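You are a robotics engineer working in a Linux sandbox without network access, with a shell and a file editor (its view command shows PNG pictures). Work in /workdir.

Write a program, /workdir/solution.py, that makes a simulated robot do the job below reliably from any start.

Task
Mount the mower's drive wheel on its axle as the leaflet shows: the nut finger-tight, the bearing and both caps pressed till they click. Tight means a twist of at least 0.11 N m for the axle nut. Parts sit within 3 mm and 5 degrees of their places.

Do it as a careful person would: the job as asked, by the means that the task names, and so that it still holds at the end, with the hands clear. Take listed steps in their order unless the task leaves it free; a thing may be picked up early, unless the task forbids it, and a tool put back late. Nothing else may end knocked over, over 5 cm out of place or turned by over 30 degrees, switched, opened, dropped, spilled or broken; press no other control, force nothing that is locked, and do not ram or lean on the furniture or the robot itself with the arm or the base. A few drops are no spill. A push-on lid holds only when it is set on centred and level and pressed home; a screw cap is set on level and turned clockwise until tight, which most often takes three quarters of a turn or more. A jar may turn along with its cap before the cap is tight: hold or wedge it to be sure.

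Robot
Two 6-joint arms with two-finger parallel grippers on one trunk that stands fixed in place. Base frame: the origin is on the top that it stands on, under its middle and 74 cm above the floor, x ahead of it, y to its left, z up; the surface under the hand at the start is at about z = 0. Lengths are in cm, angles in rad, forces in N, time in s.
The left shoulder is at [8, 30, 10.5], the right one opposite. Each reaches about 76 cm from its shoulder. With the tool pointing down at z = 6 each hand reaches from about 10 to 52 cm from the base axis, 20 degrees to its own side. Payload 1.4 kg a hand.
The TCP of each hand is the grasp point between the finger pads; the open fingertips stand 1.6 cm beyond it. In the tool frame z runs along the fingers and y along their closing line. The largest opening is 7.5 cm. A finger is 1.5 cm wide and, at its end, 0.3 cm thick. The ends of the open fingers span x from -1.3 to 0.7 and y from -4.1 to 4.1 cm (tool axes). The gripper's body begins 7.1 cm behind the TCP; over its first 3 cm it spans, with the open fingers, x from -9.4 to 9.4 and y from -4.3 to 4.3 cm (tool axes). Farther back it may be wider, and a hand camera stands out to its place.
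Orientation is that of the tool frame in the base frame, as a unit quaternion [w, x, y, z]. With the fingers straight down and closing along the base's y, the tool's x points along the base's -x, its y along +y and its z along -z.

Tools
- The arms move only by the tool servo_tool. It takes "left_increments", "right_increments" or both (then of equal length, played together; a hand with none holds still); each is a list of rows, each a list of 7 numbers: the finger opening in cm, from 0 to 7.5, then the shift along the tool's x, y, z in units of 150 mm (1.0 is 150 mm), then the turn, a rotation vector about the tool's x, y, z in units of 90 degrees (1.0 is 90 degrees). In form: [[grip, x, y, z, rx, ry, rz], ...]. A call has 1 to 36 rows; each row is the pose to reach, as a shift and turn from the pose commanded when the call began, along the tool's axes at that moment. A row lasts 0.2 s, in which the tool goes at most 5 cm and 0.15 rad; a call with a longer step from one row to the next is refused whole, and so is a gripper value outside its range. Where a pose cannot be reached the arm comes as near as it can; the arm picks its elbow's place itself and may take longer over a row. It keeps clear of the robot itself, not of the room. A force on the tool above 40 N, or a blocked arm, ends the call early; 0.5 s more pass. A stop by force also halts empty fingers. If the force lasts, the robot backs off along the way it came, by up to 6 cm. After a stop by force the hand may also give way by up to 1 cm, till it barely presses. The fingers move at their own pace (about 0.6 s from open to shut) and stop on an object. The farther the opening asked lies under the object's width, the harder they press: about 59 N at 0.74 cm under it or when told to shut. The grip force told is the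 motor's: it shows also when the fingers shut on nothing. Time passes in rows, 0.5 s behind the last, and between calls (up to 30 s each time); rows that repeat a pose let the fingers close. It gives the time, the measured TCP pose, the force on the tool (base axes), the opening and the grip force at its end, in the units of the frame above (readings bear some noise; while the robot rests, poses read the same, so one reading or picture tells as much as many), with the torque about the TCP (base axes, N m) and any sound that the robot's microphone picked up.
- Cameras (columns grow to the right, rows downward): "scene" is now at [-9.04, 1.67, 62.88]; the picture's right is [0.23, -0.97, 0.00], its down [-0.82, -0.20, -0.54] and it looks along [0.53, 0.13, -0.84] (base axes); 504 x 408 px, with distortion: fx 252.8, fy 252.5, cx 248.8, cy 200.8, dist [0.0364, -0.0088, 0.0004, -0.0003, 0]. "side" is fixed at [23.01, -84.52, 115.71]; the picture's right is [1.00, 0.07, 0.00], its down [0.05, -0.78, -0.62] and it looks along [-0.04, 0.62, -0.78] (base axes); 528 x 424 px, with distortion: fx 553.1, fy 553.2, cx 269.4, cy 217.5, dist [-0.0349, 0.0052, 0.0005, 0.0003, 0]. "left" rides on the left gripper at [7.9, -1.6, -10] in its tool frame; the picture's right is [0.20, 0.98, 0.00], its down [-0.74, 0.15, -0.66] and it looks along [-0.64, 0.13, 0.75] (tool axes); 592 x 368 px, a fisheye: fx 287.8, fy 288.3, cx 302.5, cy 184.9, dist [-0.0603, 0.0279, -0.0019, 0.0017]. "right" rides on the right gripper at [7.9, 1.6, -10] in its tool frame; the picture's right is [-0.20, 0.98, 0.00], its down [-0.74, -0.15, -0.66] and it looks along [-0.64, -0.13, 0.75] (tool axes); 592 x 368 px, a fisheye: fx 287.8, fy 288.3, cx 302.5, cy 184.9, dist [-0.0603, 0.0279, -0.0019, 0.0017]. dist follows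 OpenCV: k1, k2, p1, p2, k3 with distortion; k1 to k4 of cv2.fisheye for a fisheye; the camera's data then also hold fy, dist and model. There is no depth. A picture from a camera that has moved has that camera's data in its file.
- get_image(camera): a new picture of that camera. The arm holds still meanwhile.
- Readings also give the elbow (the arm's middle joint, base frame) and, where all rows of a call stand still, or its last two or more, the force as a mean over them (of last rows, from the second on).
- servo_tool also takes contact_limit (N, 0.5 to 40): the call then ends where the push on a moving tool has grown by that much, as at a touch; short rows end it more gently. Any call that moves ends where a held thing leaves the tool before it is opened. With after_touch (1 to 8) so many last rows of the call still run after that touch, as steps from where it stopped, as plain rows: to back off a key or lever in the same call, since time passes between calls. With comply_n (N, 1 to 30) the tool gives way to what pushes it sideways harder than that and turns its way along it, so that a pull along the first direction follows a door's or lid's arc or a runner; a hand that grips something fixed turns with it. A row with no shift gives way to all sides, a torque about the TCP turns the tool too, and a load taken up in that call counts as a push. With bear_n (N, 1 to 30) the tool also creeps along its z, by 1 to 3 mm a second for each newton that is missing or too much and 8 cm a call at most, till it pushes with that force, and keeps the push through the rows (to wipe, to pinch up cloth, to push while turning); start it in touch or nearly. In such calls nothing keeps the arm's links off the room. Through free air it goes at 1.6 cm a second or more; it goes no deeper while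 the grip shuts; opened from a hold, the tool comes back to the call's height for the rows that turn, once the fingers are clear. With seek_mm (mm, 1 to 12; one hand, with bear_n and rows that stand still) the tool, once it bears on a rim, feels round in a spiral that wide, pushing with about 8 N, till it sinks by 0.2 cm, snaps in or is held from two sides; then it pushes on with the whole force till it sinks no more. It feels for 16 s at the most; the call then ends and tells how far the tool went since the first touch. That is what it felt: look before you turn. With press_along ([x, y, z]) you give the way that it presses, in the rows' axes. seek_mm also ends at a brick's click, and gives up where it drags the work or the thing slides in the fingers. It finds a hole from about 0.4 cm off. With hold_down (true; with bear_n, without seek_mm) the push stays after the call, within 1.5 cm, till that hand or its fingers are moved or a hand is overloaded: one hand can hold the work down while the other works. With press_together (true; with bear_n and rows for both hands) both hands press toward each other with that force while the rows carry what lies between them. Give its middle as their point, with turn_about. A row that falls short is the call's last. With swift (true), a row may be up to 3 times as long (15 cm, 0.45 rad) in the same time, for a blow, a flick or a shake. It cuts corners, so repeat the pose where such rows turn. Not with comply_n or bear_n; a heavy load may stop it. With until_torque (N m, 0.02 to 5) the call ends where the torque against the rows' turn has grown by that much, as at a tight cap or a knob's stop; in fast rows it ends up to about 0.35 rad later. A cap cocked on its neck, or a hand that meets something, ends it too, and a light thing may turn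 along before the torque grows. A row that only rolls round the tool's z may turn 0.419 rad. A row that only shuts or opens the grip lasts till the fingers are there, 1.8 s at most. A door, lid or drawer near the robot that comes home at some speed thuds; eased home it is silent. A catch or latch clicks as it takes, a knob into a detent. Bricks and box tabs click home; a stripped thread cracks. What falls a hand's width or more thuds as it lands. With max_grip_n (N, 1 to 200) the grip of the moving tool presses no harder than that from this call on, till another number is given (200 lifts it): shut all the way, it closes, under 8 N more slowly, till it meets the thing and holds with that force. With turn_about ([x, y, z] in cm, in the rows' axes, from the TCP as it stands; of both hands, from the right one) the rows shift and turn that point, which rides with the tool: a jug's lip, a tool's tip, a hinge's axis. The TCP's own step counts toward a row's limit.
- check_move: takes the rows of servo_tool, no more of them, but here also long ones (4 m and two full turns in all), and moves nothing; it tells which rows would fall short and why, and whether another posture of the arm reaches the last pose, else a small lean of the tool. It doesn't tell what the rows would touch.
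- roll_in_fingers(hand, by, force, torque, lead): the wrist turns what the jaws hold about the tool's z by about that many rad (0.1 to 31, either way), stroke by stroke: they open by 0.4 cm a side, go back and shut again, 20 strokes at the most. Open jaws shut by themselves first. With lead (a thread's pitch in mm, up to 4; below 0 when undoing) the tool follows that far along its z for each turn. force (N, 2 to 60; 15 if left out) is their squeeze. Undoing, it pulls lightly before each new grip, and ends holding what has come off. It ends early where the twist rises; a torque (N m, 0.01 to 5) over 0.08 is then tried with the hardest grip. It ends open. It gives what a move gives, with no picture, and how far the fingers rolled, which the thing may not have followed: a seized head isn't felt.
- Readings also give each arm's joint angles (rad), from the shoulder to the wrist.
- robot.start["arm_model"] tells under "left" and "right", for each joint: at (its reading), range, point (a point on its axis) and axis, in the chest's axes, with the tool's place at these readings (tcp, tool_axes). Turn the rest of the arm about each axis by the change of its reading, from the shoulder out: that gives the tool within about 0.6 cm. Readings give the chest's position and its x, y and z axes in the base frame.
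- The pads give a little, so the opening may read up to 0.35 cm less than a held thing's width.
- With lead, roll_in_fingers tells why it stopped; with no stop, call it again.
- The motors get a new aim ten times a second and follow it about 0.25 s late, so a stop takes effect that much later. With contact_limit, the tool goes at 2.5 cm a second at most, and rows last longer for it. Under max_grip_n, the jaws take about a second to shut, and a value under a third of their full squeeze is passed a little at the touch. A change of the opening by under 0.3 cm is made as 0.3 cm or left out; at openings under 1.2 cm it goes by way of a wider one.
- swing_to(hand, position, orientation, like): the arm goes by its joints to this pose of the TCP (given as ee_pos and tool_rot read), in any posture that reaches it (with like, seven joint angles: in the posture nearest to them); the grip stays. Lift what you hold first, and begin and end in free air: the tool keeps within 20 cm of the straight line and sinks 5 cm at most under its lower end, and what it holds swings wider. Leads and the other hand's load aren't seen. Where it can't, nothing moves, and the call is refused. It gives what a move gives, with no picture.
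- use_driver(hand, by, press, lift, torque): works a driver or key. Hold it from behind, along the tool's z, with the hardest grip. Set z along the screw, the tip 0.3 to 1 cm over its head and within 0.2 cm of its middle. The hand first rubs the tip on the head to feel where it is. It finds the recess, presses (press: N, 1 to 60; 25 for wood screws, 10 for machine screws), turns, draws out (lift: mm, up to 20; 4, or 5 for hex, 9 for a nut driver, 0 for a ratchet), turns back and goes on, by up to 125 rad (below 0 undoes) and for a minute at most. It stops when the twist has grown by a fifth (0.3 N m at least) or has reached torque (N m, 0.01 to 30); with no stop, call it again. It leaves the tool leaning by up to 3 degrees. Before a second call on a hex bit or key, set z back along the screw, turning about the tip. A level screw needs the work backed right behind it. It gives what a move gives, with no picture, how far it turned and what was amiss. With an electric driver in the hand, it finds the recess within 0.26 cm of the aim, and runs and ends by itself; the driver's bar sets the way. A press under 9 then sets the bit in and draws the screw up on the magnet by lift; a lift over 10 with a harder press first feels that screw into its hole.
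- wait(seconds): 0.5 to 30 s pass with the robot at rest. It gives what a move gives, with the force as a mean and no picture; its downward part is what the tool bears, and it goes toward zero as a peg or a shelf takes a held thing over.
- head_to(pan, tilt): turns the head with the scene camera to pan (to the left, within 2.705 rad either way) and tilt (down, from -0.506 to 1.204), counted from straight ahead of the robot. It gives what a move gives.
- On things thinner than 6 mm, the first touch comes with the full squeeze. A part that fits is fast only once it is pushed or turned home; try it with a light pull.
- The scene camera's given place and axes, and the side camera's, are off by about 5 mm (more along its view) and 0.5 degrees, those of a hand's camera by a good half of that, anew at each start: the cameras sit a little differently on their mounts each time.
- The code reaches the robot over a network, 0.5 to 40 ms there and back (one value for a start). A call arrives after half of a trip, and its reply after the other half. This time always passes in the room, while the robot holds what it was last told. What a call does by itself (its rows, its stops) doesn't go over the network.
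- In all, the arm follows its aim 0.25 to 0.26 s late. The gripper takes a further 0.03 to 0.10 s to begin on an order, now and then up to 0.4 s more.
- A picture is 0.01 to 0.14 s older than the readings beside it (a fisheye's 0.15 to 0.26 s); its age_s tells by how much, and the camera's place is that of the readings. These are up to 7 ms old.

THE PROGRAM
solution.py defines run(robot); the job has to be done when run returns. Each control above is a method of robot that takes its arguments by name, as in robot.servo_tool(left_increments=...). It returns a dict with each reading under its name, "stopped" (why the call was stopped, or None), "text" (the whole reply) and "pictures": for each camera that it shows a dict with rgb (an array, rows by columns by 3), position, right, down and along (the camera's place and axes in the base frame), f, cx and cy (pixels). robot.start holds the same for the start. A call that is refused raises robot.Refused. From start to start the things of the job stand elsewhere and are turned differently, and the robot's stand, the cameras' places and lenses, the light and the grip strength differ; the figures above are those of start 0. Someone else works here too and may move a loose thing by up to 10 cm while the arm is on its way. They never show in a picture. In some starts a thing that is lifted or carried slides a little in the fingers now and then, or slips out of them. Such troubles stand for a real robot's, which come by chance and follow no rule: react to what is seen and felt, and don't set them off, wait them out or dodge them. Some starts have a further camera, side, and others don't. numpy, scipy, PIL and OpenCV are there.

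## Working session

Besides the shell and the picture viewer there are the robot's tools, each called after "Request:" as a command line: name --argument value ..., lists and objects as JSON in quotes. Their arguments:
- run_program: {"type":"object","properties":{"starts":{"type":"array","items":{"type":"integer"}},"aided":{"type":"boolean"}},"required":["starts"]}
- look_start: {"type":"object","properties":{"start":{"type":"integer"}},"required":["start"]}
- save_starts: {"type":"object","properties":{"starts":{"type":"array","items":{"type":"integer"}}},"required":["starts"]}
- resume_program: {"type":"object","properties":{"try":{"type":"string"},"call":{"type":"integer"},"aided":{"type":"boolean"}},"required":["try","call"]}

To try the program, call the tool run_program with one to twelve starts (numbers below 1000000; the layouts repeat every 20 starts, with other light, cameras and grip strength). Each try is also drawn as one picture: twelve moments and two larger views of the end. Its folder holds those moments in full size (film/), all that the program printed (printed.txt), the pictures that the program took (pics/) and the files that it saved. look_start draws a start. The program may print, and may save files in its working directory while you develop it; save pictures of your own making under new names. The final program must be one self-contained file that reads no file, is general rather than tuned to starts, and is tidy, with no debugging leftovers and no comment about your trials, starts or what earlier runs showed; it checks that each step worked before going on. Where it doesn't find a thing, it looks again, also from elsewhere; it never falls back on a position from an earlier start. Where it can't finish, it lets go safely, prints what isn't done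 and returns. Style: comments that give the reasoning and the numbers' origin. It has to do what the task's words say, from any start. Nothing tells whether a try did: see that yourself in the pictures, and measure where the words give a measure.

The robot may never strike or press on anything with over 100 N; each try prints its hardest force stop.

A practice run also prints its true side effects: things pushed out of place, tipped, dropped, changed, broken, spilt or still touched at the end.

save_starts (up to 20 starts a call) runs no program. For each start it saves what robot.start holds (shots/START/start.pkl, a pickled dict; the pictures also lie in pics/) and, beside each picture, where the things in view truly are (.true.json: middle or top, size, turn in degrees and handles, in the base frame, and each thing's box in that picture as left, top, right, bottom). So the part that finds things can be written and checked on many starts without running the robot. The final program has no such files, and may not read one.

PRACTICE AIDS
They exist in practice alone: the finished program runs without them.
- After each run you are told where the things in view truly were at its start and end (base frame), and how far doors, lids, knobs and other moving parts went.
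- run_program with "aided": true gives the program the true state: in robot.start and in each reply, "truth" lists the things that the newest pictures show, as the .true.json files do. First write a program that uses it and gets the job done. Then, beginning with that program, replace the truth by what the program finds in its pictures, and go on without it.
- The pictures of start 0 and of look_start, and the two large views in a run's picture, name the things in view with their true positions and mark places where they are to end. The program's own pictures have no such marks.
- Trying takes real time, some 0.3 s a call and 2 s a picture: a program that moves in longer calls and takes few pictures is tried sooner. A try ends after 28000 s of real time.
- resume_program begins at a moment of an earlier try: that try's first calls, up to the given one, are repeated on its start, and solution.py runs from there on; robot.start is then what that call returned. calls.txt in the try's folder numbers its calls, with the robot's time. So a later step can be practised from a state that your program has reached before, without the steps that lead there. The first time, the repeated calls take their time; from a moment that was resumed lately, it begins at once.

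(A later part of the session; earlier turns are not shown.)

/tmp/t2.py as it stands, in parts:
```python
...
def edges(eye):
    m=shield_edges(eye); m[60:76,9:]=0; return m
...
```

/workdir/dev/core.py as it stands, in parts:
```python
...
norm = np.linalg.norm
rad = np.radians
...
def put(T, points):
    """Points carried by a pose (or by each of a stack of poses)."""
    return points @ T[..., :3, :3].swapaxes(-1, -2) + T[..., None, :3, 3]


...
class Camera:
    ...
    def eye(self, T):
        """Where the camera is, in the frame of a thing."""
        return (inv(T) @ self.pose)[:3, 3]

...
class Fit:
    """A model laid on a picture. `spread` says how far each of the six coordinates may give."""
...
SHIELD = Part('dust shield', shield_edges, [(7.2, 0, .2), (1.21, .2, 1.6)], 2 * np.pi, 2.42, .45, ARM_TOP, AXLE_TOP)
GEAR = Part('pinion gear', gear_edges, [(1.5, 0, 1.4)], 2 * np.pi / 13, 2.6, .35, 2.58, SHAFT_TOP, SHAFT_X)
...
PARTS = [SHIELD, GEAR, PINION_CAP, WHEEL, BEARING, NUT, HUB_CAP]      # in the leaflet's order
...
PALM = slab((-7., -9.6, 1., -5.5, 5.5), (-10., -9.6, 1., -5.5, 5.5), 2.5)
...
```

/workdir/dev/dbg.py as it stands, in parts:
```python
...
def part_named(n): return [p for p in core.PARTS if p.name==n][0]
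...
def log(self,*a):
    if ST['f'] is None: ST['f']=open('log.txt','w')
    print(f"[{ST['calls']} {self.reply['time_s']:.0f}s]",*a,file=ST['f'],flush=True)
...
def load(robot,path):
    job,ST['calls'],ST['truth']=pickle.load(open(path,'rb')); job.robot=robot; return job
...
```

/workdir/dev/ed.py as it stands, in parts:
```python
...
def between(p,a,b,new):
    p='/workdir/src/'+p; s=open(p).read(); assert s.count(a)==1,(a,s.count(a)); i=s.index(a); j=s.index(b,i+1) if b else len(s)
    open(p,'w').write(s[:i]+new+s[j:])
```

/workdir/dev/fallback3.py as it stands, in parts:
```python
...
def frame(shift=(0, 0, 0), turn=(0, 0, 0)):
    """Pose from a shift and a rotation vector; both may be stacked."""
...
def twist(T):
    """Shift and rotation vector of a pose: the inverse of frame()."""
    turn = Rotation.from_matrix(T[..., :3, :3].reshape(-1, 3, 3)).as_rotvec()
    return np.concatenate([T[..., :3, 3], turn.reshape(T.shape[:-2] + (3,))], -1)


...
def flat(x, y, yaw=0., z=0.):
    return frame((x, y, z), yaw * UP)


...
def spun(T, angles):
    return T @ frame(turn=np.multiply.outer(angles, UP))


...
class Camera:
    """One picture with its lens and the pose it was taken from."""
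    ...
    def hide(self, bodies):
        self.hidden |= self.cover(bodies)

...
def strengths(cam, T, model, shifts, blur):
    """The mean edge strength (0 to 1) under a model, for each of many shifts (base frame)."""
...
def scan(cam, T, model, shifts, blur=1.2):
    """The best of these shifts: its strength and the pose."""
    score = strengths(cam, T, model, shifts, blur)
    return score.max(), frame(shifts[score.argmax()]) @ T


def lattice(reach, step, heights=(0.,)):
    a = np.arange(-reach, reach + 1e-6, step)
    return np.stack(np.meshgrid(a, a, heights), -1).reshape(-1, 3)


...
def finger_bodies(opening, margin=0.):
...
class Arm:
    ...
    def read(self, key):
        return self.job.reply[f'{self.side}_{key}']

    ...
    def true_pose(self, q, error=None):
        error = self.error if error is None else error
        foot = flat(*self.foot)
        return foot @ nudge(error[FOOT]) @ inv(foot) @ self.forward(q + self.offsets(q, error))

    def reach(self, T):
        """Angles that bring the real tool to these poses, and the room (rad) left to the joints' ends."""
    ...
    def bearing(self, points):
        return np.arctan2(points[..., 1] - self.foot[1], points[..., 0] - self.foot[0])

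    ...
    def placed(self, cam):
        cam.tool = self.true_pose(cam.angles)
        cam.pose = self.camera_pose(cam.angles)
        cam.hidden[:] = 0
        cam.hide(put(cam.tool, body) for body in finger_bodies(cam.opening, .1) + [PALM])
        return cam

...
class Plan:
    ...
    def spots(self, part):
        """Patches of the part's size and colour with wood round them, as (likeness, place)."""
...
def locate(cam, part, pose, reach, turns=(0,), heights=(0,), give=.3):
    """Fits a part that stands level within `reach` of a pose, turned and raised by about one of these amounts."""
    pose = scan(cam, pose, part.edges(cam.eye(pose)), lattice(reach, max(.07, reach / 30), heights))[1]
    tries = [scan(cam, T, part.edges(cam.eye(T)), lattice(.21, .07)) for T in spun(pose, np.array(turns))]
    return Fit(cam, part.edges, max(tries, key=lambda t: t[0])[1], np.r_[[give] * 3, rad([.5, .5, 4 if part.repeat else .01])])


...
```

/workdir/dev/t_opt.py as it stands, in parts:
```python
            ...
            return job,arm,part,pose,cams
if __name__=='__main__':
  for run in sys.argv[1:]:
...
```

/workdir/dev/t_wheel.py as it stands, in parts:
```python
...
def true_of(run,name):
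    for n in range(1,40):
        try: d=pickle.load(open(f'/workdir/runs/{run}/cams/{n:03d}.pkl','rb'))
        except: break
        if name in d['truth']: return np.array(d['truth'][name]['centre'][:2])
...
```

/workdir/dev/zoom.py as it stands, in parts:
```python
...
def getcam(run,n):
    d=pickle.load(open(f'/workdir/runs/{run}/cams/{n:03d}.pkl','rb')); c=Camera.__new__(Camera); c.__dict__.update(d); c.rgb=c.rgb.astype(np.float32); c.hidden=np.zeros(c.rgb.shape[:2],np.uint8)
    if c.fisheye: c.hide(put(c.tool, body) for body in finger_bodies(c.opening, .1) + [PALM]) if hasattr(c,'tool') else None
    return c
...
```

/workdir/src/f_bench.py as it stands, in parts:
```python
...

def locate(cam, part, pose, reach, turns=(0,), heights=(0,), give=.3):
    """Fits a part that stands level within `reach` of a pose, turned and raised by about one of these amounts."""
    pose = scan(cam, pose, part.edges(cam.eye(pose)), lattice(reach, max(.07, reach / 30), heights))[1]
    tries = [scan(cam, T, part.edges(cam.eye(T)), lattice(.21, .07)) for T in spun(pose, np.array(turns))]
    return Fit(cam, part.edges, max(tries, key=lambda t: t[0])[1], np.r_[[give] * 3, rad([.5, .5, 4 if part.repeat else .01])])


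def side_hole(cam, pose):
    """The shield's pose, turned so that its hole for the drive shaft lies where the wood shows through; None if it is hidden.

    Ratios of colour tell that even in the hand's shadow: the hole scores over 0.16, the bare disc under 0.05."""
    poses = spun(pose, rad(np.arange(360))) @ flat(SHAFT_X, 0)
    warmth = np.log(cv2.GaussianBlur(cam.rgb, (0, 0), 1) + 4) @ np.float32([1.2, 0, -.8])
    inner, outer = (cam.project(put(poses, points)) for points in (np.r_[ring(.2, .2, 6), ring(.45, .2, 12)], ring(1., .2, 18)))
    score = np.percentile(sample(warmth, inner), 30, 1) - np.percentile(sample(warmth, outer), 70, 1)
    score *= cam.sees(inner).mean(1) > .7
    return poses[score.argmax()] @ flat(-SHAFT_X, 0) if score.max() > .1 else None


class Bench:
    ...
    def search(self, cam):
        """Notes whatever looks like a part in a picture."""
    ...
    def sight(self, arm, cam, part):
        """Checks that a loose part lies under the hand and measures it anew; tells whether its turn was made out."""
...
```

```bash
cd /workdir; grep -n "believe\|TROUBLE\|choose\|pinion gear" runs/047_start1032/log.txt | cut -c1-330; ls runs/047_start1032 runs/047_start1032/cams | head -70; cat dev/dbg.py
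```

```text
4:[6 6s] believe {'pinion cap': ([20.7, -28.2], 0.98), 'drive wheel': ([22.5, 5.3], 0.96), 'wheel bearing': ([25.6, -24.8], 0.77), 'axle nut': ([15.7, -60.4], 0.95)}
6:[8 11s] believe {}
9:[11 19s] believe {'dust shield': ([33.1, -42.6], 0.94)}
15:[18 30s] believe {'hub cap': ([57.6, -53.6], 0.83)}
65:[43 82s] believe {'dust shield': ([33.4, -42.3], 0.99), 'pinion cap': ([20.7, -28.2], 0.99), 'drive wheel': ([22.8, 5.8], 0.96), 'wheel bearing': ([25.5, -24.9], 0.92), 'axle nut': ([15.7, -60.4], 0.95), 'hub cap': ([57.6, -53.6], 0.83)}
84:[77 155s] believe pinion gear [ 36.8 -28.5] 0.63
85:[78 155s] choose wheel bearing 29 right False lean 16
88:[80 162s] TROUBLE wheel bearing the wheel bearing is not where it was seen
91:[87 175s] believe wheel bearing [ 24.1 -16.3] 0.89
92:[88 175s] choose wheel bearing 20 right False lean 8
96:[91 183s] choose wheel bearing 20 right False lean 8
115:[109 207s] choose dust shield 11 right True lean 0
120:[112 210s] choose dust shield 4 right True lean 0
161:[145 256s] choose pinion gear 100 right False lean 40
163:[147 261s]   fit 43 pic 51 pinion gear: share 0.43 seen 1.00 [ 36.95 -26.45   0.    -0.13   0.    24.15]
164:[147 261s] TROUBLE pinion gear the pinion gear is not where it was seen
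165:[150 266s] believe pinion gear [ 25.5 -25.1] 0.84
166:[151 266s] choose pinion gear 13 right True lean 8
168:[153 272s]   fit 44 pic 52 pinion gear: share 0.56 seen 1.00 [ 27.86 -26.03   0.1   -0.05   0.02  -1.89]
170:[154 272s] choose pinion gear 273 right False lean 40
173:[157 279s]   fit 45 pic 53 pinion gear: share 0.51 seen 1.00 [ 28.58 -25.32   0.02   0.     0.05  -1.73]
174:[157 279s] TROUBLE pinion gear the pinion gear is not where it was seen
175:[160 285s] believe pinion gear [ 25.5 -25.1] 0.84
176:[161 285s] choose pinion gear 13 right True lean 8
178:[163 289s]   fit 46 pic 54 pinion gear: share 0.49 seen 1.00 [ 27.88 -26.39  -0.01   0.     0.    12.29]
179:[163 289s] TROUBLE pinion gear the pinion gear is not where it was seen
197:[199 353s] believe pinion gear [  4.1 -42.2] 0.57
199:[201 353s] choose pinion gear 39 right False lean 24
201:[203 359s]   fit 47 pic 70 pinion gear: share 0.46 seen 1.00 [  6.3  -41.19   0.14  -0.02  -0.01  12.19]
202:[203 359s] TROUBLE pinion gear the pinion gear is not where it was seen
203:[205 361s] TROUBLE pinion gear the right arm cannot reach [  3.9 -42.9  11.1]
204:[207 364s] TROUBLE pinion gear the right arm cannot reach [  3.9 -42.9  11.1]
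205:[209 366s] TROUBLE pinion gear the right arm cannot reach [  3.9 -42.9  11.1]
206:[211 368s] TROUBLE pinion gear the right arm cannot reach [  3.9 -42.9  11.1]
207:[213 370s] TROUBLE pinion gear the right arm cannot reach [  3.9 -42.9  11.1]
runs/047_start1032:
calls.txt
cams
film
film.png
fits
log.txt
pics
printed.txt
solution.py
state_before_dust_shield.pkl
state_before_pinion_gear.pkl
state_surveyed.pkl

runs/047_start1032/cams:
001.pkl
002.pkl
003.pkl
004.pkl
005.pkl
006.pkl
007.pkl
008.pkl
009.pkl
010.pkl
011.pkl
012.pkl
013.pkl
014.pkl
015.pkl
016.pkl
017.pkl
018.pkl
019.pkl
020.pkl
021.pkl
022.pkl
023.pkl
024.pkl
025.pkl
026.pkl
027.pkl
028.pkl
029.pkl
030.pkl
031.pkl
032.pkl
033.pkl
034.pkl
035.pkl
036.pkl
037.pkl
038.pkl
039.pkl
040.pkl
041.pkl
042.pkl
043.pkl
044.pkl
045.pkl
046.pkl
047.pkl
048.pkl
049.pkl
050.pkl
051.pkl
052.pkl
053.pkl
054.pkl
055.pkl
import sys,pickle,time,os,json
sys.path.insert(0,'/workdir/dev')
import core
from core import *
np.set_printoptions(suppress=True,precision=3,linewidth=220)
Part.__reduce__=lambda s:(part_named,(s.name,))
def part_named(n): return [p for p in core.PARTS if p.name==n][0]
ST=dict(f=None,calls=0,shots=0,n=0,truth={},t0=time.time())
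def log(self,*a):
    if ST['f'] is None: ST['f']=open('log.txt','w')
    print(f"[{ST['calls']} {self.reply['time_s']:.0f}s]",*a,file=ST['f'],flush=True)
def note(self,name,args,reply):
    ST['calls']+=1
    if time.time()-ST['t0']>ST.get('limit',900): raise SystemExit('real-time guard')
    for t in reply.get('truth') or []: ST['truth'][t['name']]=t
    if name=='get_image': return
    if name=='check_move':
        if 'every row' not in reply['text']: log(self,'   check',reply['text'][:150])
        return
    for k in reply:
        if 'out of reach' in k: log(self,'   SHORT',k[:5],reply[k])
    extra={k:v for k,v in reply.items() if not k.startswith(('left','right','chest','head','time','text','truth','pict','stopped','arm_m'))}
    if reply.get('stopped') or extra or name not in('servo_tool','head_to') or any(k for k in args if not k.endswith('increments')):
        log(self,'   call',name,{k:v for k,v in args.items() if not k.endswith('increments')},'stopped:',reply.get('stopped'),extra)
def record(self,arm,cam):
    ST['shots']+=1; os.makedirs('cams',exist_ok=True)
    d=dict(cam.__dict__); d['rgb']=cam.rgb.astype(np.uint8); d.pop('hidden'); d['side']=arm.side if arm else 'scene'; d['truth']=dict(ST['truth'])
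    if arm: d.update(error=arm.error.copy(),load=arm.load and arm.load.name,hold=arm.hold)
    cam.number=ST['shots']; pickle.dump(d,open(f"cams/{ST['shots']:03d}.pkl",'wb'))
def show(self,cam,tag,fit,zoom=None):
    ST['n']+=1; os.makedirs('fits',exist_ok=True)
    log(self,f"  fit {ST['n']} pic {getattr(cam,'number',0)} {tag}: share {fit.share:.2f} seen {fit.seen:.2f}",np.round(twist(fit.pose)*[1,1,1,57.3,57.3,57.3],2))
    uv=cam.project(fit.points); lo=np.clip(uv.min(0)-25,0,[500,300]).astype(int); hi=np.clip(uv.max(0)+25,lo+20,cam.rgb.shape[1::-1]).astype(int)
    sc=min(5,560/(hi-lo)[0],400/(hi-lo)[1])
    im=cv2.resize(np.clip(cam.rgb[lo[1]:hi[1],lo[0]:hi[0],::-1]*1.4,0,255).astype(np.uint8),None,fx=sc,fy=sc,interpolation=cv2.INTER_CUBIC)
    seen=cam.sees(uv)
    for u,ok,s in zip(uv,fit.agree,seen):
        if np.abs(u).max()<3000: cv2.circle(im,tuple(np.round((u-lo+.5)*sc-.5).astype(int).tolist()),1,(0,255,0) if ok else (255,0,255) if s else (255,128,0),-1)
    if cam.fisheye: im=im[::-1,::-1]
    cv2.imwrite(f"fits/{ST['n']:03d}_{tag.replace(' ','_')}.png",im)
    pickle.dump((getattr(cam,'number',0),tag,inv(cam.pose)@fit.pose,cam.hidden.astype(bool),fit.share),open(f"fits/{ST['n']:03d}.pkl",'wb'))
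def save(job,name):
    r,job.robot=job.robot,None; rep=job.reply; job.reply={k:v for k,v in rep.items() if k!='pictures'}
    pickle.dump((job,ST['calls'],ST['truth']),open(f'state_{name}.pkl','wb')); job.robot=r; job.reply=rep
    job.log('== saved',name,'at call',ST['calls'],'real',round(time.time()-ST['t0']))
def load(robot,path):
    job,ST['calls'],ST['truth']=pickle.load(open(path,'rb')); job.robot=robot; return job
Bench.log=log; Bench.note=note; Bench.record=record; Bench.show=show; Bench.save=save
def tr(job,name):
    t=ST['truth'][name]; job.log('TRUTH',name,t['centre'],t['yaw'],t['tilt'],t['foot_top_z'])
def cheat(job,part):
    job.call('get_image',camera='scene'); t=ST['truth'][part.name]; job.places[part]=Place(*t['centre'][:2],rad(t['yaw']+{SHIELD:90,NUT:30}.get(part,0)))
def fetch(job,part):
    for k in range(3):
        try: return job.fetch(part)
        except Trouble as e:
            job.log('TROUBLE',e); a=job.busy; a.line(raised(a.wanted,2)); cheat(job,part)
def peek(job,part):
    job.busy.look(); tr(job,part.name)
```

```bash
cd /workdir; sed -n 158,166p runs/047_start1032/log.txt | cut -c1-300; python3 - <<'E'
import pickle,cv2,numpy as np
d=pickle.load(open('/workdir/runs/047_start1032/cams/051.pkl','rb'))
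im=np.clip(d['rgb'][::-1,::-1,::-1].astype(float)*1.5,0,255).astype(np.uint8)
im=cv2.resize(im,None,fx=1.8,fy=1.8,interpolation=cv2.INTER_CUBIC)
f=cv2.imread('/workdir/runs/047_start1032/fits/043_pinion_gear.png')
im[:f.shape[0]//2,:f.shape[1]//2]=cv2.resize(f,(f.shape[1]//2,f.shape[0]//2))
cv2.imwrite('/tmp/v.png',im)
E
```

```text
[144 256s]   fit 42 pic 50 seated dust shield: share 0.82 seen 0.93 [ 31.96 -13.83   2.25   0.21  -0.48  -1.12]
[144 256s]   seated [-0.04  0.06 -0.    0.26 -0.57 -0.61]
[144 256s] == saved before_pinion_gear at call 144 real 285
[145 256s] choose pinion gear 100 right False lean 40
[145 256s]   travel right 32 [[31.9, -13.8, 13.5], [36.8, -29.5, 8.0], [36.8, -29.5, 6.0]]
[147 261s]   fit 43 pic 51 pinion gear: share 0.43 seen 1.00 [ 36.95 -26.45   0.    -0.13   0.    24.15]
[147 261s] TROUBLE pinion gear the pinion gear is not where it was seen
[150 266s] believe pinion gear [ 25.5 -25.1] 0.84
[151 266s] choose pinion gear 13 right True lean 8
```

View /tmp/v.png

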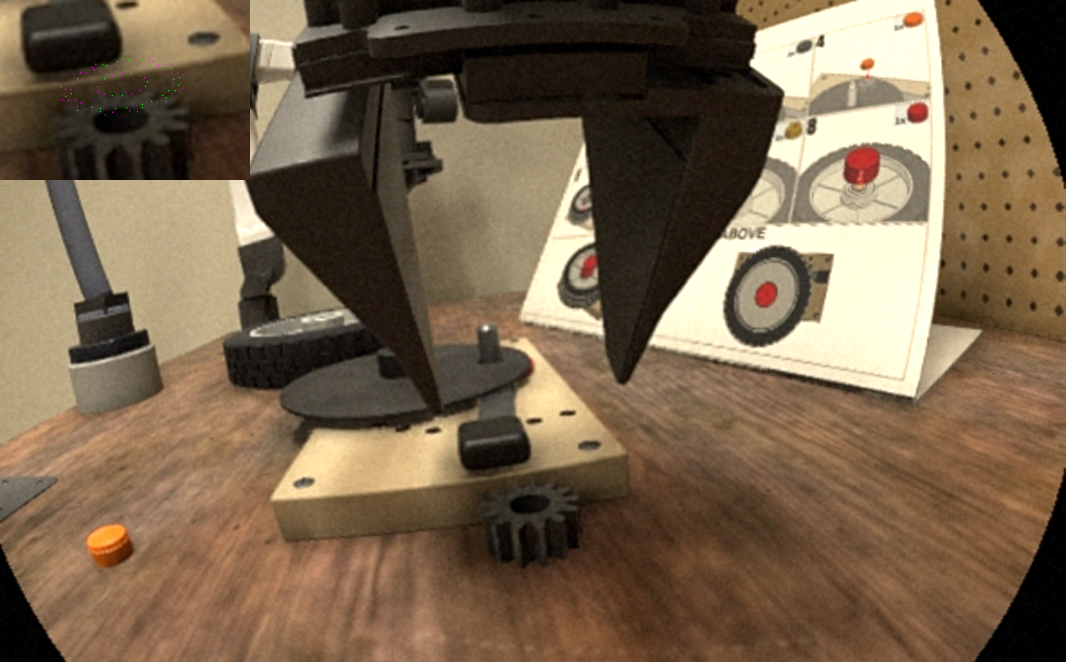

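```bash
cd /workdir; cat dev/t_hole.py | head -30; cat > /tmp/t1.py <<'E'
import sys; sys.path.insert(0,'/workdir/dev')
from dbg import *
def loadcam(run,n):
    d=pickle.load(open(f'/workdir/runs/{run}/cams/{n:03d}.pkl','rb'))
    c=Camera.__new__(Camera); c.__dict__.update(d); c.rgb=c.rgb.astype(np.float32); c.hidden=np.zeros(c.rgb.shape[:2],np.uint8)
    if c.fisheye: c.hide(put(c.tool, b) for b in finger_bodies(c.opening,.1)+[PALM])
    return c
if __name__=='__main__':
    cam=loadcam('047_start1032',51); part=GEAR
    for yaw in rad(np.arange(0,28,5)):
        pose=flat(36.8,-28.5,yaw); sh=lattice(2.7,.09)
        s=strengths(cam,pose,part.edges(cam.eye(pose)),sh,1.2); n=int(len(s)**.5)
        pk=(s.reshape(n,n)>=cv2.dilate(np.float32(s.reshape(n,n)),np.ones((15,15)))-1e-6).ravel()
        out=[]
        for i in np.flatnonzero(pk)[np.argsort(-s[pk])][:4]:
            f=locate(cam,part,frame(sh[i])@pose,.1,rad(np.arange(0,28,5)))
            out.append(f"{np.round(f.pose[:2,3],1)} s{s[i]:.2f} sh{f.share:.2f} m{f.merit:.0f}")
        print(round(np.degrees(yaw)),out)
E
python3 /tmp/t1.py
```

```text
import sys,glob,re; sys.path.insert(0,'/workdir/dev')
from zoom import *
def hole(cam,pose,w):
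    poses=spun(pose,rad(np.arange(360)))
    inner,outer=(cam.project(put(poses,p+(SHAFT_X,0,0))) for p in (np.r_[ring(.2,.2,6),ring(.45,.2,12)],ring(1.,.2,18)))
    light=np.log(cv2.GaussianBlur(cam.rgb,(0,0),1)+4)
    a,b=sample(light,inner),sample(light,outer)
    a,b=a@w,b@w
    score=(np.percentile(a,30,axis=1)-np.percentile(b,70,axis=1))*(cam.sees(inner).mean(1)>.7)
    k=score.argmax(); rest=np.roll(score,-k)[20:-20].max()
    return score[k],rest,yaw_of(poses[k]),cam.sees(inner).mean(1)>.7
D=[]
for run in sorted(glob.glob('/workdir/runs/03[3-8]_*')):
    run=run.split('/')[-1]
    if not os.path.exists(f'/workdir/runs/{run}/log.txt'): continue
    for l in open(f'/workdir/runs/{run}/log.txt'):
        m=re.search(r'fit (\d+) pic (\d+) dust shield: share (\S+)',l)
        if not m or float(m[3])<.55: continue
        cam=getcam(run,int(m[2])); f=pickle.load(open(f'/workdir/runs/{run}/fits/{int(m[1]):03d}.pkl','rb')); pose=cam.pose@f[2]; cam.hidden=np.uint8(f[3])
        t=cam.truth.get('dust shield'); 
        if t: D.append((run,m[2],cam,pose,rad(t['yaw']+90)))
for w in ([1,0,-1],[1.2,0,-.8],[1.3,.1,-.8],[1.33,.33,-.67],[1.5,-.3,-.7]):
    R=[]
    for run,n,cam,pose,true in D:
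        s,rest,y,seen=hole(cam,pose,np.array(w)); k=int(np.degrees(wrap(true-yaw_of(pose))))%360
        R.append((s,rest,np.degrees(wrap(y-true)),seen[k],np.degrees(wrap(y-yaw_of(pose)))))
    R=np.array(R); ok=np.abs(R[:,2])<8
    print(w,len(R),'right',ok.sum(),'lowest right',np.sort(R[ok,0])[:5],'wrong',R[~ok][:,[0,3]].round(2).tolist(),'rest max',np.sort(R[:,1])[-3:],'vs edge',np.percentile(np.abs(R[ok,4]),[50,80]))Traceback (most recent call last):
  File "/tmp/t1.py", line 9, in <module>
    cam=loadcam('047_start1032',51); part=GEAR
  File "/tmp/t1.py", line 6, in loadcam
    if c.fisheye: c.hide(put(c.tool, b) for b in finger_bodies(c.opening,.1)+[PALM])
                  ~~~~~~^^^^^^^^^^^^^^^^^^^^^^^^^^^^^^^^^^^^^^^^^^^^^^^^^^^^^^^^^^^^
  File "/workdir/dev/core.py", line 133, in hide
    self.hidden |= self.cover(bodies)
                   ~~~~~~~~~~^^^^^^^^
  File "/workdir/dev/core.py", line 125, in cover
    for points in bodies:
                  ^^^^^^
  File "/tmp/t1.py", line 6, in <genexpr>
    if c.fisheye: c.hide(put(c.tool, b) for b in finger_bodies(c.opening,.1)+[PALM])
                             ^^^^^^
AttributeError: 'Camera' object has no attribute 'tool'
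```

```bash
cd /workdir; cat dev/zoom.py | head -24; cat > /tmp/t1.py <<'E'
import sys; sys.path.insert(0,'/workdir/dev')
from zoom import *
run='047_start1032'
cam=getcam(run,51); f=pickle.load(open(f'/workdir/runs/{run}/fits/043.pkl','rb')); cam.hidden=np.uint8(f[3]); part=GEAR
p0=cam.pose@f[2]; print(p0[:3,3])
for yaw in rad(np.arange(0,28,5)):
    pose=flat(p0[0,3]-.15,p0[1,3]-2.05,yaw,p0[2,3]); sh=lattice(2.7,.09)
    s=strengths(cam,pose,part.edges(cam.eye(pose)),sh,1.2); n=int(len(s)**.5)
    pk=(s.reshape(n,n)>=cv2.dilate(np.float32(s.reshape(n,n)),np.ones((15,15)))-1e-6).ravel()
    out=[]
    for i in np.flatnonzero(pk)[np.argsort(-s[pk])][:4]:
        f=locate(cam,part,frame(sh[i])@pose,.1,rad(np.arange(0,28,5)))
        out.append(f"{np.round(f.pose[:2,3],1)} s{s[i]:.2f} sh{f.share:.2f} m{f.merit:.0f}")
    print(round(np.degrees(yaw)),out)
E
python3 /tmp/t1.py
```

```text
import sys; sys.path.insert(0,'/workdir/dev')
from dbg import *
def getcam(run,n):
    d=pickle.load(open(f'/workdir/runs/{run}/cams/{n:03d}.pkl','rb')); c=Camera.__new__(Camera); c.__dict__.update(d); c.rgb=c.rgb.astype(np.float32); c.hidden=np.zeros(c.rgb.shape[:2],np.uint8)
    if c.fisheye: c.hide(put(c.tool, body) for body in finger_bodies(c.opening, .1) + [PALM]) if hasattr(c,'tool') else None
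    return c
def tile(cam,uv,h,text,fit=None,size=240):
    sc=size/(2*h); M=np.array([[sc,0,size/2-sc*uv[0]],[0,sc,size/2-sc*uv[1]]])
    im=cv2.warpAffine(np.clip(cam.rgb[...,::-1]*1.4,0,255).astype(np.uint8),M,(size,size),flags=cv2.INTER_CUBIC)
    if fit:
        for u,ok in zip(cam.project(fit.points),fit.agree): cv2.circle(im,tuple(np.round(M@[*u,1]).astype(int).tolist()),1,(0,255,0) if ok else (255,0,255),-1)
    im=np.ascontiguousarray(im[::-1,::-1]); cv2.putText(im,text,(3,12),0,.4,(0,255,255)); return im
def sheet(ims,c,out='/tmp/m.png'):
    while len(ims)%c: ims.append(ims[0]*0)
    cv2.imwrite(out,np.vstack([np.hstack(ims[i:i+c]) for i in range(0,len(ims),c)]))
def views(run):
    job=load(None,sorted(__import__('glob').glob(f'/workdir/runs/{run}/state_*.pkl'))[0])
    for l in open(f'/workdir/runs/{run}/log.txt'):
        if 'VIEW' in l:
            w=l.split('VIEW')[1].split(); part=part_named(' '.join(w[1:-1])); cam=getcam(run,int(w[-1]))
            arm=[a for a in job.arms if a.side==cam.side][0]; arm.error=cam.error; arm.placed(cam)
            yield part,cam,cam.truth[part.name]
[ 36.499 -26.396  -0.057]
0 ['[ 36.3 -28.1] s0.52 sh0.86 m31', '[ 36.5 -26.5] s0.50 sh0.51 m2', '[ 38.3 -26.6] s0.41 sh0.41 m-3', '[ 34.3 -26.2] s0.40 sh0.51 m-1']
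5 ['[ 36.5 -26.4] s0.49 sh0.44 m1', '[ 36.3 -28.1] s0.44 sh0.85 m31', '[ 34.3 -26.1] s0.41 sh0.46 m-4', '[ 36.3 -29.8] s0.36 sh0.37 m-5']
10 ['[ 36.7 -26.4] s0.50 sh0.53 m3', '[ 36.3 -28.1] s0.48 sh0.85 m31', '[ 35.8 -26.8] s0.47 sh0.56 m5', '[ 38.3 -26.7] s0.38 sh0.38 m-3']
15 ['[ 36.9 -26.5] s0.49 sh0.53 m4', '[ 36.3 -28.1] s0.45 sh0.86 m31', '[ 38.1 -26.3] s0.39 sh0.46 m-3', '[ 34. -26.] s0.38 sh0.49 m-1']
20 ['[ 36.3 -28.1] s0.53 sh0.85 m31', '[ 36.7 -26.4] s0.48 sh0.53 m5', '[ 39.2 -26.7] s0.39 sh0.46 m-3', '[ 34.1 -26. ] s0.39 sh0.40 m-6']
25 ['[ 36.3 -28.1] s0.58 sh0.86 m31', '[ 36.7 -26.4] s0.49 sh0.53 m3', '[ 38.3 -26.7] s0.41 sh0.40 m-3', '[ 34.2 -26.1] s0.39 sh0.41 m-4']
```

```bash
cd /workdir; python3 - <<'E'
import sys; sys.path.insert(0,'dev')
from ed import *
between('f_bench.py','def locate(','def side_hole','''def locate(cam, part, pose, reach, turns=(0,), heights=(0,), give=.3):
    """Fits a part that stands level within `reach` of a pose, turned and raised by about one of these amounts.

    Before its turn is known, a strong edge nearby can outshine it. So a wide search fits the best four spots."""
    shifts, fits = lattice(reach, max(.07, reach / 30), heights), []
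    score = strengths(cam, pose, part.edges(cam.eye(pose)), shifts, 1.2)
    for _ in range(4 if reach > 1 else 1):
        best = shifts[score.argmax()]
        score[norm(shifts[:, :2] - best[:2], axis=1) < .7] = -1
        tries = [scan(cam, T, part.edges(cam.eye(T)), lattice(.21, .07)) for T in spun(frame(best) @ pose, np.array(turns))]
        fits.append(Fit(cam, part.edges, max(tries, key=lambda t: t[0])[1], np.r_[[give] * 3, rad([.5, .5, 4 if part.repeat else .01])]))
    return max(fits, key=lambda fit: fit.merit)


''')
E
python3 build.py
cat > dev/t_sight.py <<'E'
import sys,glob,re; sys.path.insert(0,'/workdir/dev')
from zoom import *
from multiprocessing import Pool
def work(run):
    out=[]
    L=open(f'/workdir/runs/{run}/log.txt').read().splitlines()
    last=None
    for k,l in enumerate(L):
        m=re.search(r'fit (\d+) pic (\d+) (%s): share (\S+) seen (\S+)'%'|'.join(p.name for p in PARTS),l)
        if not m: continue
        part=part_named(m[3]); cam=getcam(run,int(m[2])); f=pickle.load(open(f'/workdir/runs/{run}/fits/{int(m[1]):03d}.pkl','rb')); cam.hidden=np.uint8(f[3])
        p0=cam.pose@f[2]
        if p0[2,2]<.99: continue
        rng=np.random.default_rng(k); pose=flat(*(p0[:2,3]+rng.normal(0,.5,2)),0,p0[2,3])
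        heights = np.arange(-.8, 1.3, .4) if part.radius > 5 else [0]
        fit=locate(cam,part,pose,2.3+part.radius/4,np.arange(0, part.repeat + .01, rad(5 if part is not SHIELD else 30)),heights)
        bad=any('not where it was seen' in x for x in L[k+1:k+3])
        out.append((run,int(m[1]),part.name,float(m[4]),round(fit.share,2),round(fit.merit,1),round(norm(fit.pose[:2,3]-p0[:2,3]),2),bad))
    return out
runs=[r.split('/')[-1] for r in sorted(glob.glob('/workdir/runs/04[0-7]_*')) if os.path.exists(r+'/log.txt')]
R=sum(Pool(2).map(work,runs),[]); pickle.dump(R,open('/tmp/sight.pkl','wb'))
for p in PARTS:
    g=[r for r in R if r[2]==p.name and not r[7]]; b=[r for r in R if r[2]==p.name and r[7]]
    print(p.name,len(g),'share',np.sort([r[4] for r in g])[:5],'merit',np.sort([r[5] for r in g])[:6],'moved',[r for r in g if r[6]>.2])
    print('    misses',[r[3:7] for r in b])
E
time python3 dev/t_sight.py
```

```text
dust shield 126 share [0.35 0.39 0.41 0.42 0.44] merit [-1.5  0.1  0.3  5.1  5.2  7.1] moved [('040_start2', 24, 'dust shield', 0.98, np.float64(0.49), np.float64(11.4), np.float64(0.23), False), ('040_start4', 26, 'dust shield', 0.83, np.float64(0.41), np.float64(0.1), np.float64(1.0), False), ('044_start1022', 30, 'dust shield', 0.95, np.float64(0.39), np.float64(0.3), np.float64(0.39), False), ('045_start2', 28, 'dust shield', 0.97, np.float64(0.47), np.float64(12.2), np.float64(0.22), False)]
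    misses [(0.49, np.float64(0.89), np.float64(64.4), np.float64(0.5)), (0.35, np.float64(0.38), np.float64(-12.7), np.float64(0.18)), (0.24, np.float64(0.41), np.float64(-2.8), np.float64(4.42)), (0.38, np.float64(0.58), np.float64(18.1), np.float64(5.81))]
pinion gear 145 share [0.56 0.64 0.65 0.65 0.69] merit [ 2.6  2.9  3.   5.8 10.  11.6] moved [('040_start2', 36, 'pinion gear', 0.93, np.float64(0.79), np.float64(32.0), np.float64(0.27), False), ('040_start4', 37, 'pinion gear', 0.88, np.float64(0.74), np.float64(24.6), np.float64(0.35), False), ('040_start4', 38, 'pinion gear', 0.8, np.float64(0.74), np.float64(15.3), np.float64(0.28), False), ('041_start1002', 44, 'pinion gear', 0.95, np.float64(0.81), np.float64(34.4), np.float64(0.21), False), ('041_start1004', 37, 'pinion gear', 0.85, np.float64(0.83), np.float64(29.7), np.float64(0.23), False), ('041_start1004', 38, 'pinion gear', 0.81, np.float64(0.69), np.float64(14.3), np.float64(0.31), False), ('042_start14', 65, 'pinion gear', 0.88, np.float64(0.85), np.float64(31.0), np.float64(0.22), False), ('042_start17', 47, 'pinion gear', 1.0, np.float64(0.99), np.float64(45.5), np.float64(0.24), False), ('042_start17', 48, 'pinion gear', 0.98, np.float64(0.9), np.float64(40.4), np.float64(0.33), False), ('044_start1022', 40, 'pinion gear', 0.95, np.float64(0.86), np.float64(31.4), np.float64(0.21), False), ('045_start17', 48, 'pinion gear', 0.99, np.float64(0.88), np.float64(38.7), np.float64(0.3), False), ('047_start1032', 44, 'pinion gear', 0.56, np.float64(0.56), np.float64(2.6), np.float64(1.9), False)]
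    misses [(0.43, np.float64(0.85), np.float64(30.7), np.float64(1.73)), (0.51, np.float64(0.53), np.float64(-0.1), np.float64(2.58)), (0.49, np.float64(0.55), np.float64(0.4), np.float64(1.82)), (0.46, np.float64(0.55), np.float64(-3.1), np.float64(3.94))]
pinion cap 148 share [0.55 0.68 0.74 0.79 0.79] merit [ 9.3 11.5 12.4 12.4 12.7 13. ] moved []
    misses [(0.13, np.float64(0.2), np.float64(-6.6), np.float64(3.78)), (0.05, np.float64(0.03), np.float64(-11.1), np.float64(2.14)), (0.11, np.float64(0.24), np.float64(-8.7), np.float64(0.16))]
drive wheel 99 share [0.43 0.53 0.63 0.71 0.74] merit [ 5.8 27.4 44.6 55.7 61.5 63.9] moved [('040_start4', 57, 'drive wheel', 0.96, np.float64(0.71), np.float64(61.5), np.float64(0.21), False), ('041_start1004', 57, 'drive wheel', 0.95, np.float64(0.63), np.float64(44.6), np.float64(0.22), False), ('041_start1004', 58, 'drive wheel', 0.91, np.float64(0.53), np.float64(27.4), np.float64(0.26), False), ('045_start9', 109, 'drive wheel', 0.79, np.float64(0.43), np.float64(5.8), np.float64(0.74), False)]
    misses [(0.28, np.float64(0.86), np.float64(82.4), np.float64(0.94)), (0.23, np.float64(0.99), np.float64(66.0), np.float64(4.92)), (0.28, np.float64(0.86), np.float64(75.9), np.float64(0.98))]
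wheel bearing 170 share [0.52 0.6  0.71 0.74 0.76] merit [20.7 30.5 49.  49.4 55.9 57.3] moved [('040_start2', 65, 'wheel bearing', 0.95, np.float64(0.88), np.float64(71.8), np.float64(0.24), False), ('040_start2', 66, 'wheel bearing', 0.95, np.float64(0.76), np.float64(55.9), np.float64(0.27), False), ('040_start4', 78, 'wheel bearing', 0.92, np.float64(0.89), np.float64(70.5), np.float64(0.23), False), ('040_start4', 97, 'wheel bearing', 0.98, np.float64(0.93), np.float64(77.7), np.float64(0.21), False), ('041_start1002', 24, 'wheel bearing', 0.95, np.float64(0.87), np.float64(69.1), np.float64(0.24), False), ('041_start1002', 74, 'wheel bearing', 0.92, np.float64(0.87), np.float64(71.0), np.float64(0.24), False), ('041_start1004', 67, 'wheel bearing', 0.87, np.float64(0.87), np.float64(66.6), np.float64(0.25), False), ('041_start1004', 68, 'wheel bearing', 0.96, np.float64(0.86), np.float64(61.6), np.float64(0.21), False), ('044_start1022', 24, 'wheel bearing', 0.84, np.float64(0.79), np.float64(57.7), np.float64(0.26), False), ('044_start1022', 69, 'wheel bearing', 0.96, np.float64(0.71), np.float64(49.0), np.float64(0.29), False), ('045_start10', 122, 'wheel bearing', 0.94, np.float64(0.89), np.float64(73.8), np.float64(0.26), False), ('045_start10', 123, 'wheel bearing', 0.99, np.float64(0.91), np.float64(74.2), np.float64(0.21), False), ('045_start2', 23, 'wheel bearing', 0.98, np.float64(0.91), np.float64(76.8), np.float64(0.24), False), ('045_start2', 24, 'wheel bearing', 0.94, np.float64(0.79), np.float64(59.8), np.float64(0.29), False), ('045_start2', 70, 'wheel bearing', 0.9, np.float64(0.52), np.float64(20.7), np.float64(0.22), False), ('045_start9', 128, 'wheel bearing', 0.94, np.float64(0.89), np.float64(70.7), np.float64(0.25), False), ('045_start9', 129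, 'wheel bearing', 0.96, np.float64(0.87), np.float64(68.4), np.float64(0.28), False)]
    misses [(0.28, np.float64(0.92), np.float64(78.2), np.float64(2.64)), (0.43, np.float64(0.97), np.float64(77.7), np.float64(3.03)), (0.41, np.float64(0.49), np.float64(-7.8), np.float64(1.57))]
axle nut 136 share [0.67 0.67 0.69 0.71 0.73] merit [ 9.  10.3 11.8 13.9 14.2 14.9] moved [('044_start1017', 106, 'axle nut', 0.96, np.float64(0.67), np.float64(16.1), np.float64(0.21), False), ('044_start1017', 107, 'axle nut', 0.69, np.float64(0.71), np.float64(16.9), np.float64(0.31), False), ('045_start17', 120, 'axle nut', 0.81, np.float64(0.81), np.float64(20.5), np.float64(0.21), False)]
    misses [(0.42, np.float64(0.44), np.float64(-2.2), np.float64(0.49)), (0.35, np.float64(0.38), np.float64(-5.9), np.float64(0.25)), (0.15, np.float64(0.23), np.float64(-10.6), np.float64(1.02)), (0.5, np.float64(0.48), np.float64(-2.9), np.float64(1.42))]
hub cap 130 share [0.66 0.72 0.73 0.73 0.75] merit [11.9 17.7 19.8 21.3 22.4 22.9] moved []
    misses [(0.14, np.float64(0.2), np.float64(-13.5), np.float64(2.69))]
real	2m25.366s
user	3m56.635s
sys	0m29.913s
```

```bash
cd /workdir; python3 - <<'E'
s=open('dev/t_sight.py').read()
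s=s.replace("    last=None\n","    S=glob.glob(f'/workdir/runs/{run}/state_*.pkl')\n    if not S: return []\n    job=load(None,S[0])\n")
s=s.replace("        p0=cam.pose@f[2]\n","        arm=[a for a in job.arms if a.side==cam.side][0]; arm.error=cam.error; arm.placed(cam); cam.hidden=np.uint8(f[3]); p0=cam.pose@f[2]\n")
s=s.replace("round(fit.share,2),round(fit.merit,1),round(norm(fit.pose[:2,3]-p0[:2,3]),2)","round(float(fit.share),2),round(float(fit.merit),1),round(float(norm(fit.pose[:2,3]-p0[:2,3])),2)")
s=s.replace("5 if part is not SHIELD else 30","5")
open('dev/t_sight.py','w').write(s)
E
time python3 dev/t_sight.py
```

```text
dust shield 126 share [0.65 0.66 0.67 0.68 0.69] merit [24.8 27.9 28.9 29.3 30.3 30.8] moved []
    misses [(0.49, 0.9, 64.6, 0.5), (0.35, 0.36, -13.2, 2.36), (0.24, 0.34, -6.2, 4.43), (0.38, 0.93, 54.4, 6.1)]
pinion gear 145 share [0.49 0.68 0.68 0.72 0.74] merit [-1.6  3.8  5.1  8.1 10.8 11.9] moved [('047_start1032', 44, 'pinion gear', 0.56, 0.49, -1.6, 1.82, False)]
    misses [(0.43, 0.91, 34.0, 1.85), (0.51, 0.53, 1.2, 1.78), (0.49, 0.55, 1.2, 1.97), (0.46, 0.53, -4.0, 2.99)]
pinion cap 148 share [0.66 0.68 0.76 0.79 0.79] merit [10.5 12.4 12.5 13.3 13.5 14. ] moved []
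    misses [(0.13, 0.19, -7.3, 3.68), (0.05, 0.11, -10.2, 2.29), (0.11, 0.2, -8.4, 1.33)]
drive wheel 99 share [0.79 0.83 0.88 0.89 0.91] merit [56.8 62.8 64.6 74.3 74.4 75. ] moved []
    misses [(0.28, 0.85, 81.5, 0.93), (0.23, 0.98, 65.4, 4.94), (0.28, 0.85, 74.4, 0.97)]
wheel bearing 170 share [0.83 0.84 0.87 0.89 0.89] merit [59.4 63.7 63.9 65.6 65.7 66.7] moved []
    misses [(0.28, 0.91, 77.2, 2.73), (0.43, 0.95, 74.5, 3.03), (0.41, 0.43, -10.2, 1.16)]
axle nut 136 share [0.73 0.75 0.75 0.75 0.79] merit [11.6 14.8 15.2 15.2 16.8 17.5] moved []
    misses [(0.42, 0.5, -3.0, 1.79), (0.35, 0.31, -7.1, 0.27), (0.15, 0.19, -10.9, 0.95), (0.5, 0.44, -3.8, 1.05)]
hub cap 130 share [0.86 0.89 0.89 0.91 0.91] merit [21.4 22.9 25.3 26.8 27.2 27.7] moved []
    misses [(0.14, 0.2, -14.2, 2.7)]
real	3m13.116s
user	5m28.094s
sys	0m28.246s
```

```bash
cd /workdir; python3 - <<'E'
import sys,glob; sys.path.insert(0,'/workdir/dev')
from zoom import *
R=pickle.load(open('/tmp/sight.pkl','rb'))
print(sorted((r[3],r[2],r[0]) for r in R if not r[7])[:10])
job=load(None,'runs/047_start1032/state_surveyed.pkl'); cam=getcam('047_start1032',70); arm=job.arms[1]; arm.error=cam.error
print(cam.angles,arm.range.T)
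pose=arm.true_pose(cam.angles); print(twist(pose)); print(arm.reach(pose))
inward = -flat(0, 0, arm.bearing(pose[:3, 3]))[:3, 0]
for rise in (.5,3): print(arm.reach(frame(rise * (UP + np.outer([0, .3, .6, 1, 2,-1,-2], inward))) @ pose))
E
sed -n 197,203p runs/047_start1032/log.txt | cut -c1-250
```

```text
[(0.56, 'pinion gear', '047_start1032'), (0.6, 'axle nut', '042_start8'), (0.65, 'dust shield', '045_start5'), (0.66, 'dust shield', '045_start9'), (0.66, 'pinion cap', '040_start3'), (0.67, 'dust shield', '040_start0'), (0.68, 'dust shield', '045_start5'), (0.68, 'pinion cap', '042_start3'), (0.69, 'axle nut', '044_start1017'), (0.69, 'dust shield', '042_start48')]
[-1.739  0.026  2.183  1.375  1.565  0.037] [[-2.583 -1.536  0.35  -1.536  0.035 -2.059]
 [ 3.019  2.059  3.054  1.536  3.107  2.059]]
[  3.926 -42.834   6.338  -2.257  -1.748  -0.472]
(array([-1.739,  0.026,  2.183,  1.375,  1.565,  0.037]), array(0.161))
(array([[-1.739,  0.019,  2.17 ,  1.396,  1.565,  0.037],
       [-1.739,  0.013,  2.176,  1.396,  1.565,  0.037],
       [-1.739,  0.007,  2.181,  1.396,  1.565,  0.037],
       [-1.739, -0.   ,  2.189,  1.395,  1.565,  0.037],
       [-1.739, -0.019,  2.208,  1.395,  1.565,  0.036],
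       [-1.738,  0.037,  2.15 ,  1.397,  1.564,  0.037],
       [-1.738,  0.055,  2.13 ,  1.398,  1.564,  0.037]]), array([0.14 , 0.14 , 0.14 , 0.141, 0.141, 0.139, 0.138]))
(array([[-1.737, -0.015,  2.099,  1.5  ,  1.564,  0.038],
       [-1.737, -0.049,  2.132,  1.501,  1.564,  0.038],
       [-1.738, -0.083,  2.165,  1.503,  1.564,  0.038],
       [-1.738, -0.129,  2.207,  1.507,  1.564,  0.037],
       [-1.74 , -0.25 ,  2.306,  1.53 ,  1.565,  0.036],
       [-1.736,  0.097,  1.979,  1.508,  1.564,  0.039],
       [-1.735,  0.206,  1.849,  1.528,  1.563,  0.04 ]]), array([0.036, 0.035, 0.033, 0.029, 0.006, 0.028, 0.008]))
[199 353s] believe pinion gear [  4.1 -42.2] 0.57
[200 353s]    check right hand would fall short: row 7 (row 7: the arm would meet the robot's body; short by 4.6 cm and 0.0 rad; another posture of the arm reaches the la
[201 353s] choose pinion gear 39 right False lean 24
[201 353s]   travel right 18 [[11.2, -49.3, 15.0], [4.0, -42.8, 8.0], [4.0, -42.8, 6.1]]
[203 359s]   fit 47 pic 70 pinion gear: share 0.46 seen 1.00 [  6.3  -41.19   0.14  -0.02  -0.01  12.19]
[203 359s] TROUBLE pinion gear the pinion gear is not where it was seen
[205 361s] TROUBLE pinion gear the right arm cannot reach [  3.9 -42.9  11.1]
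```

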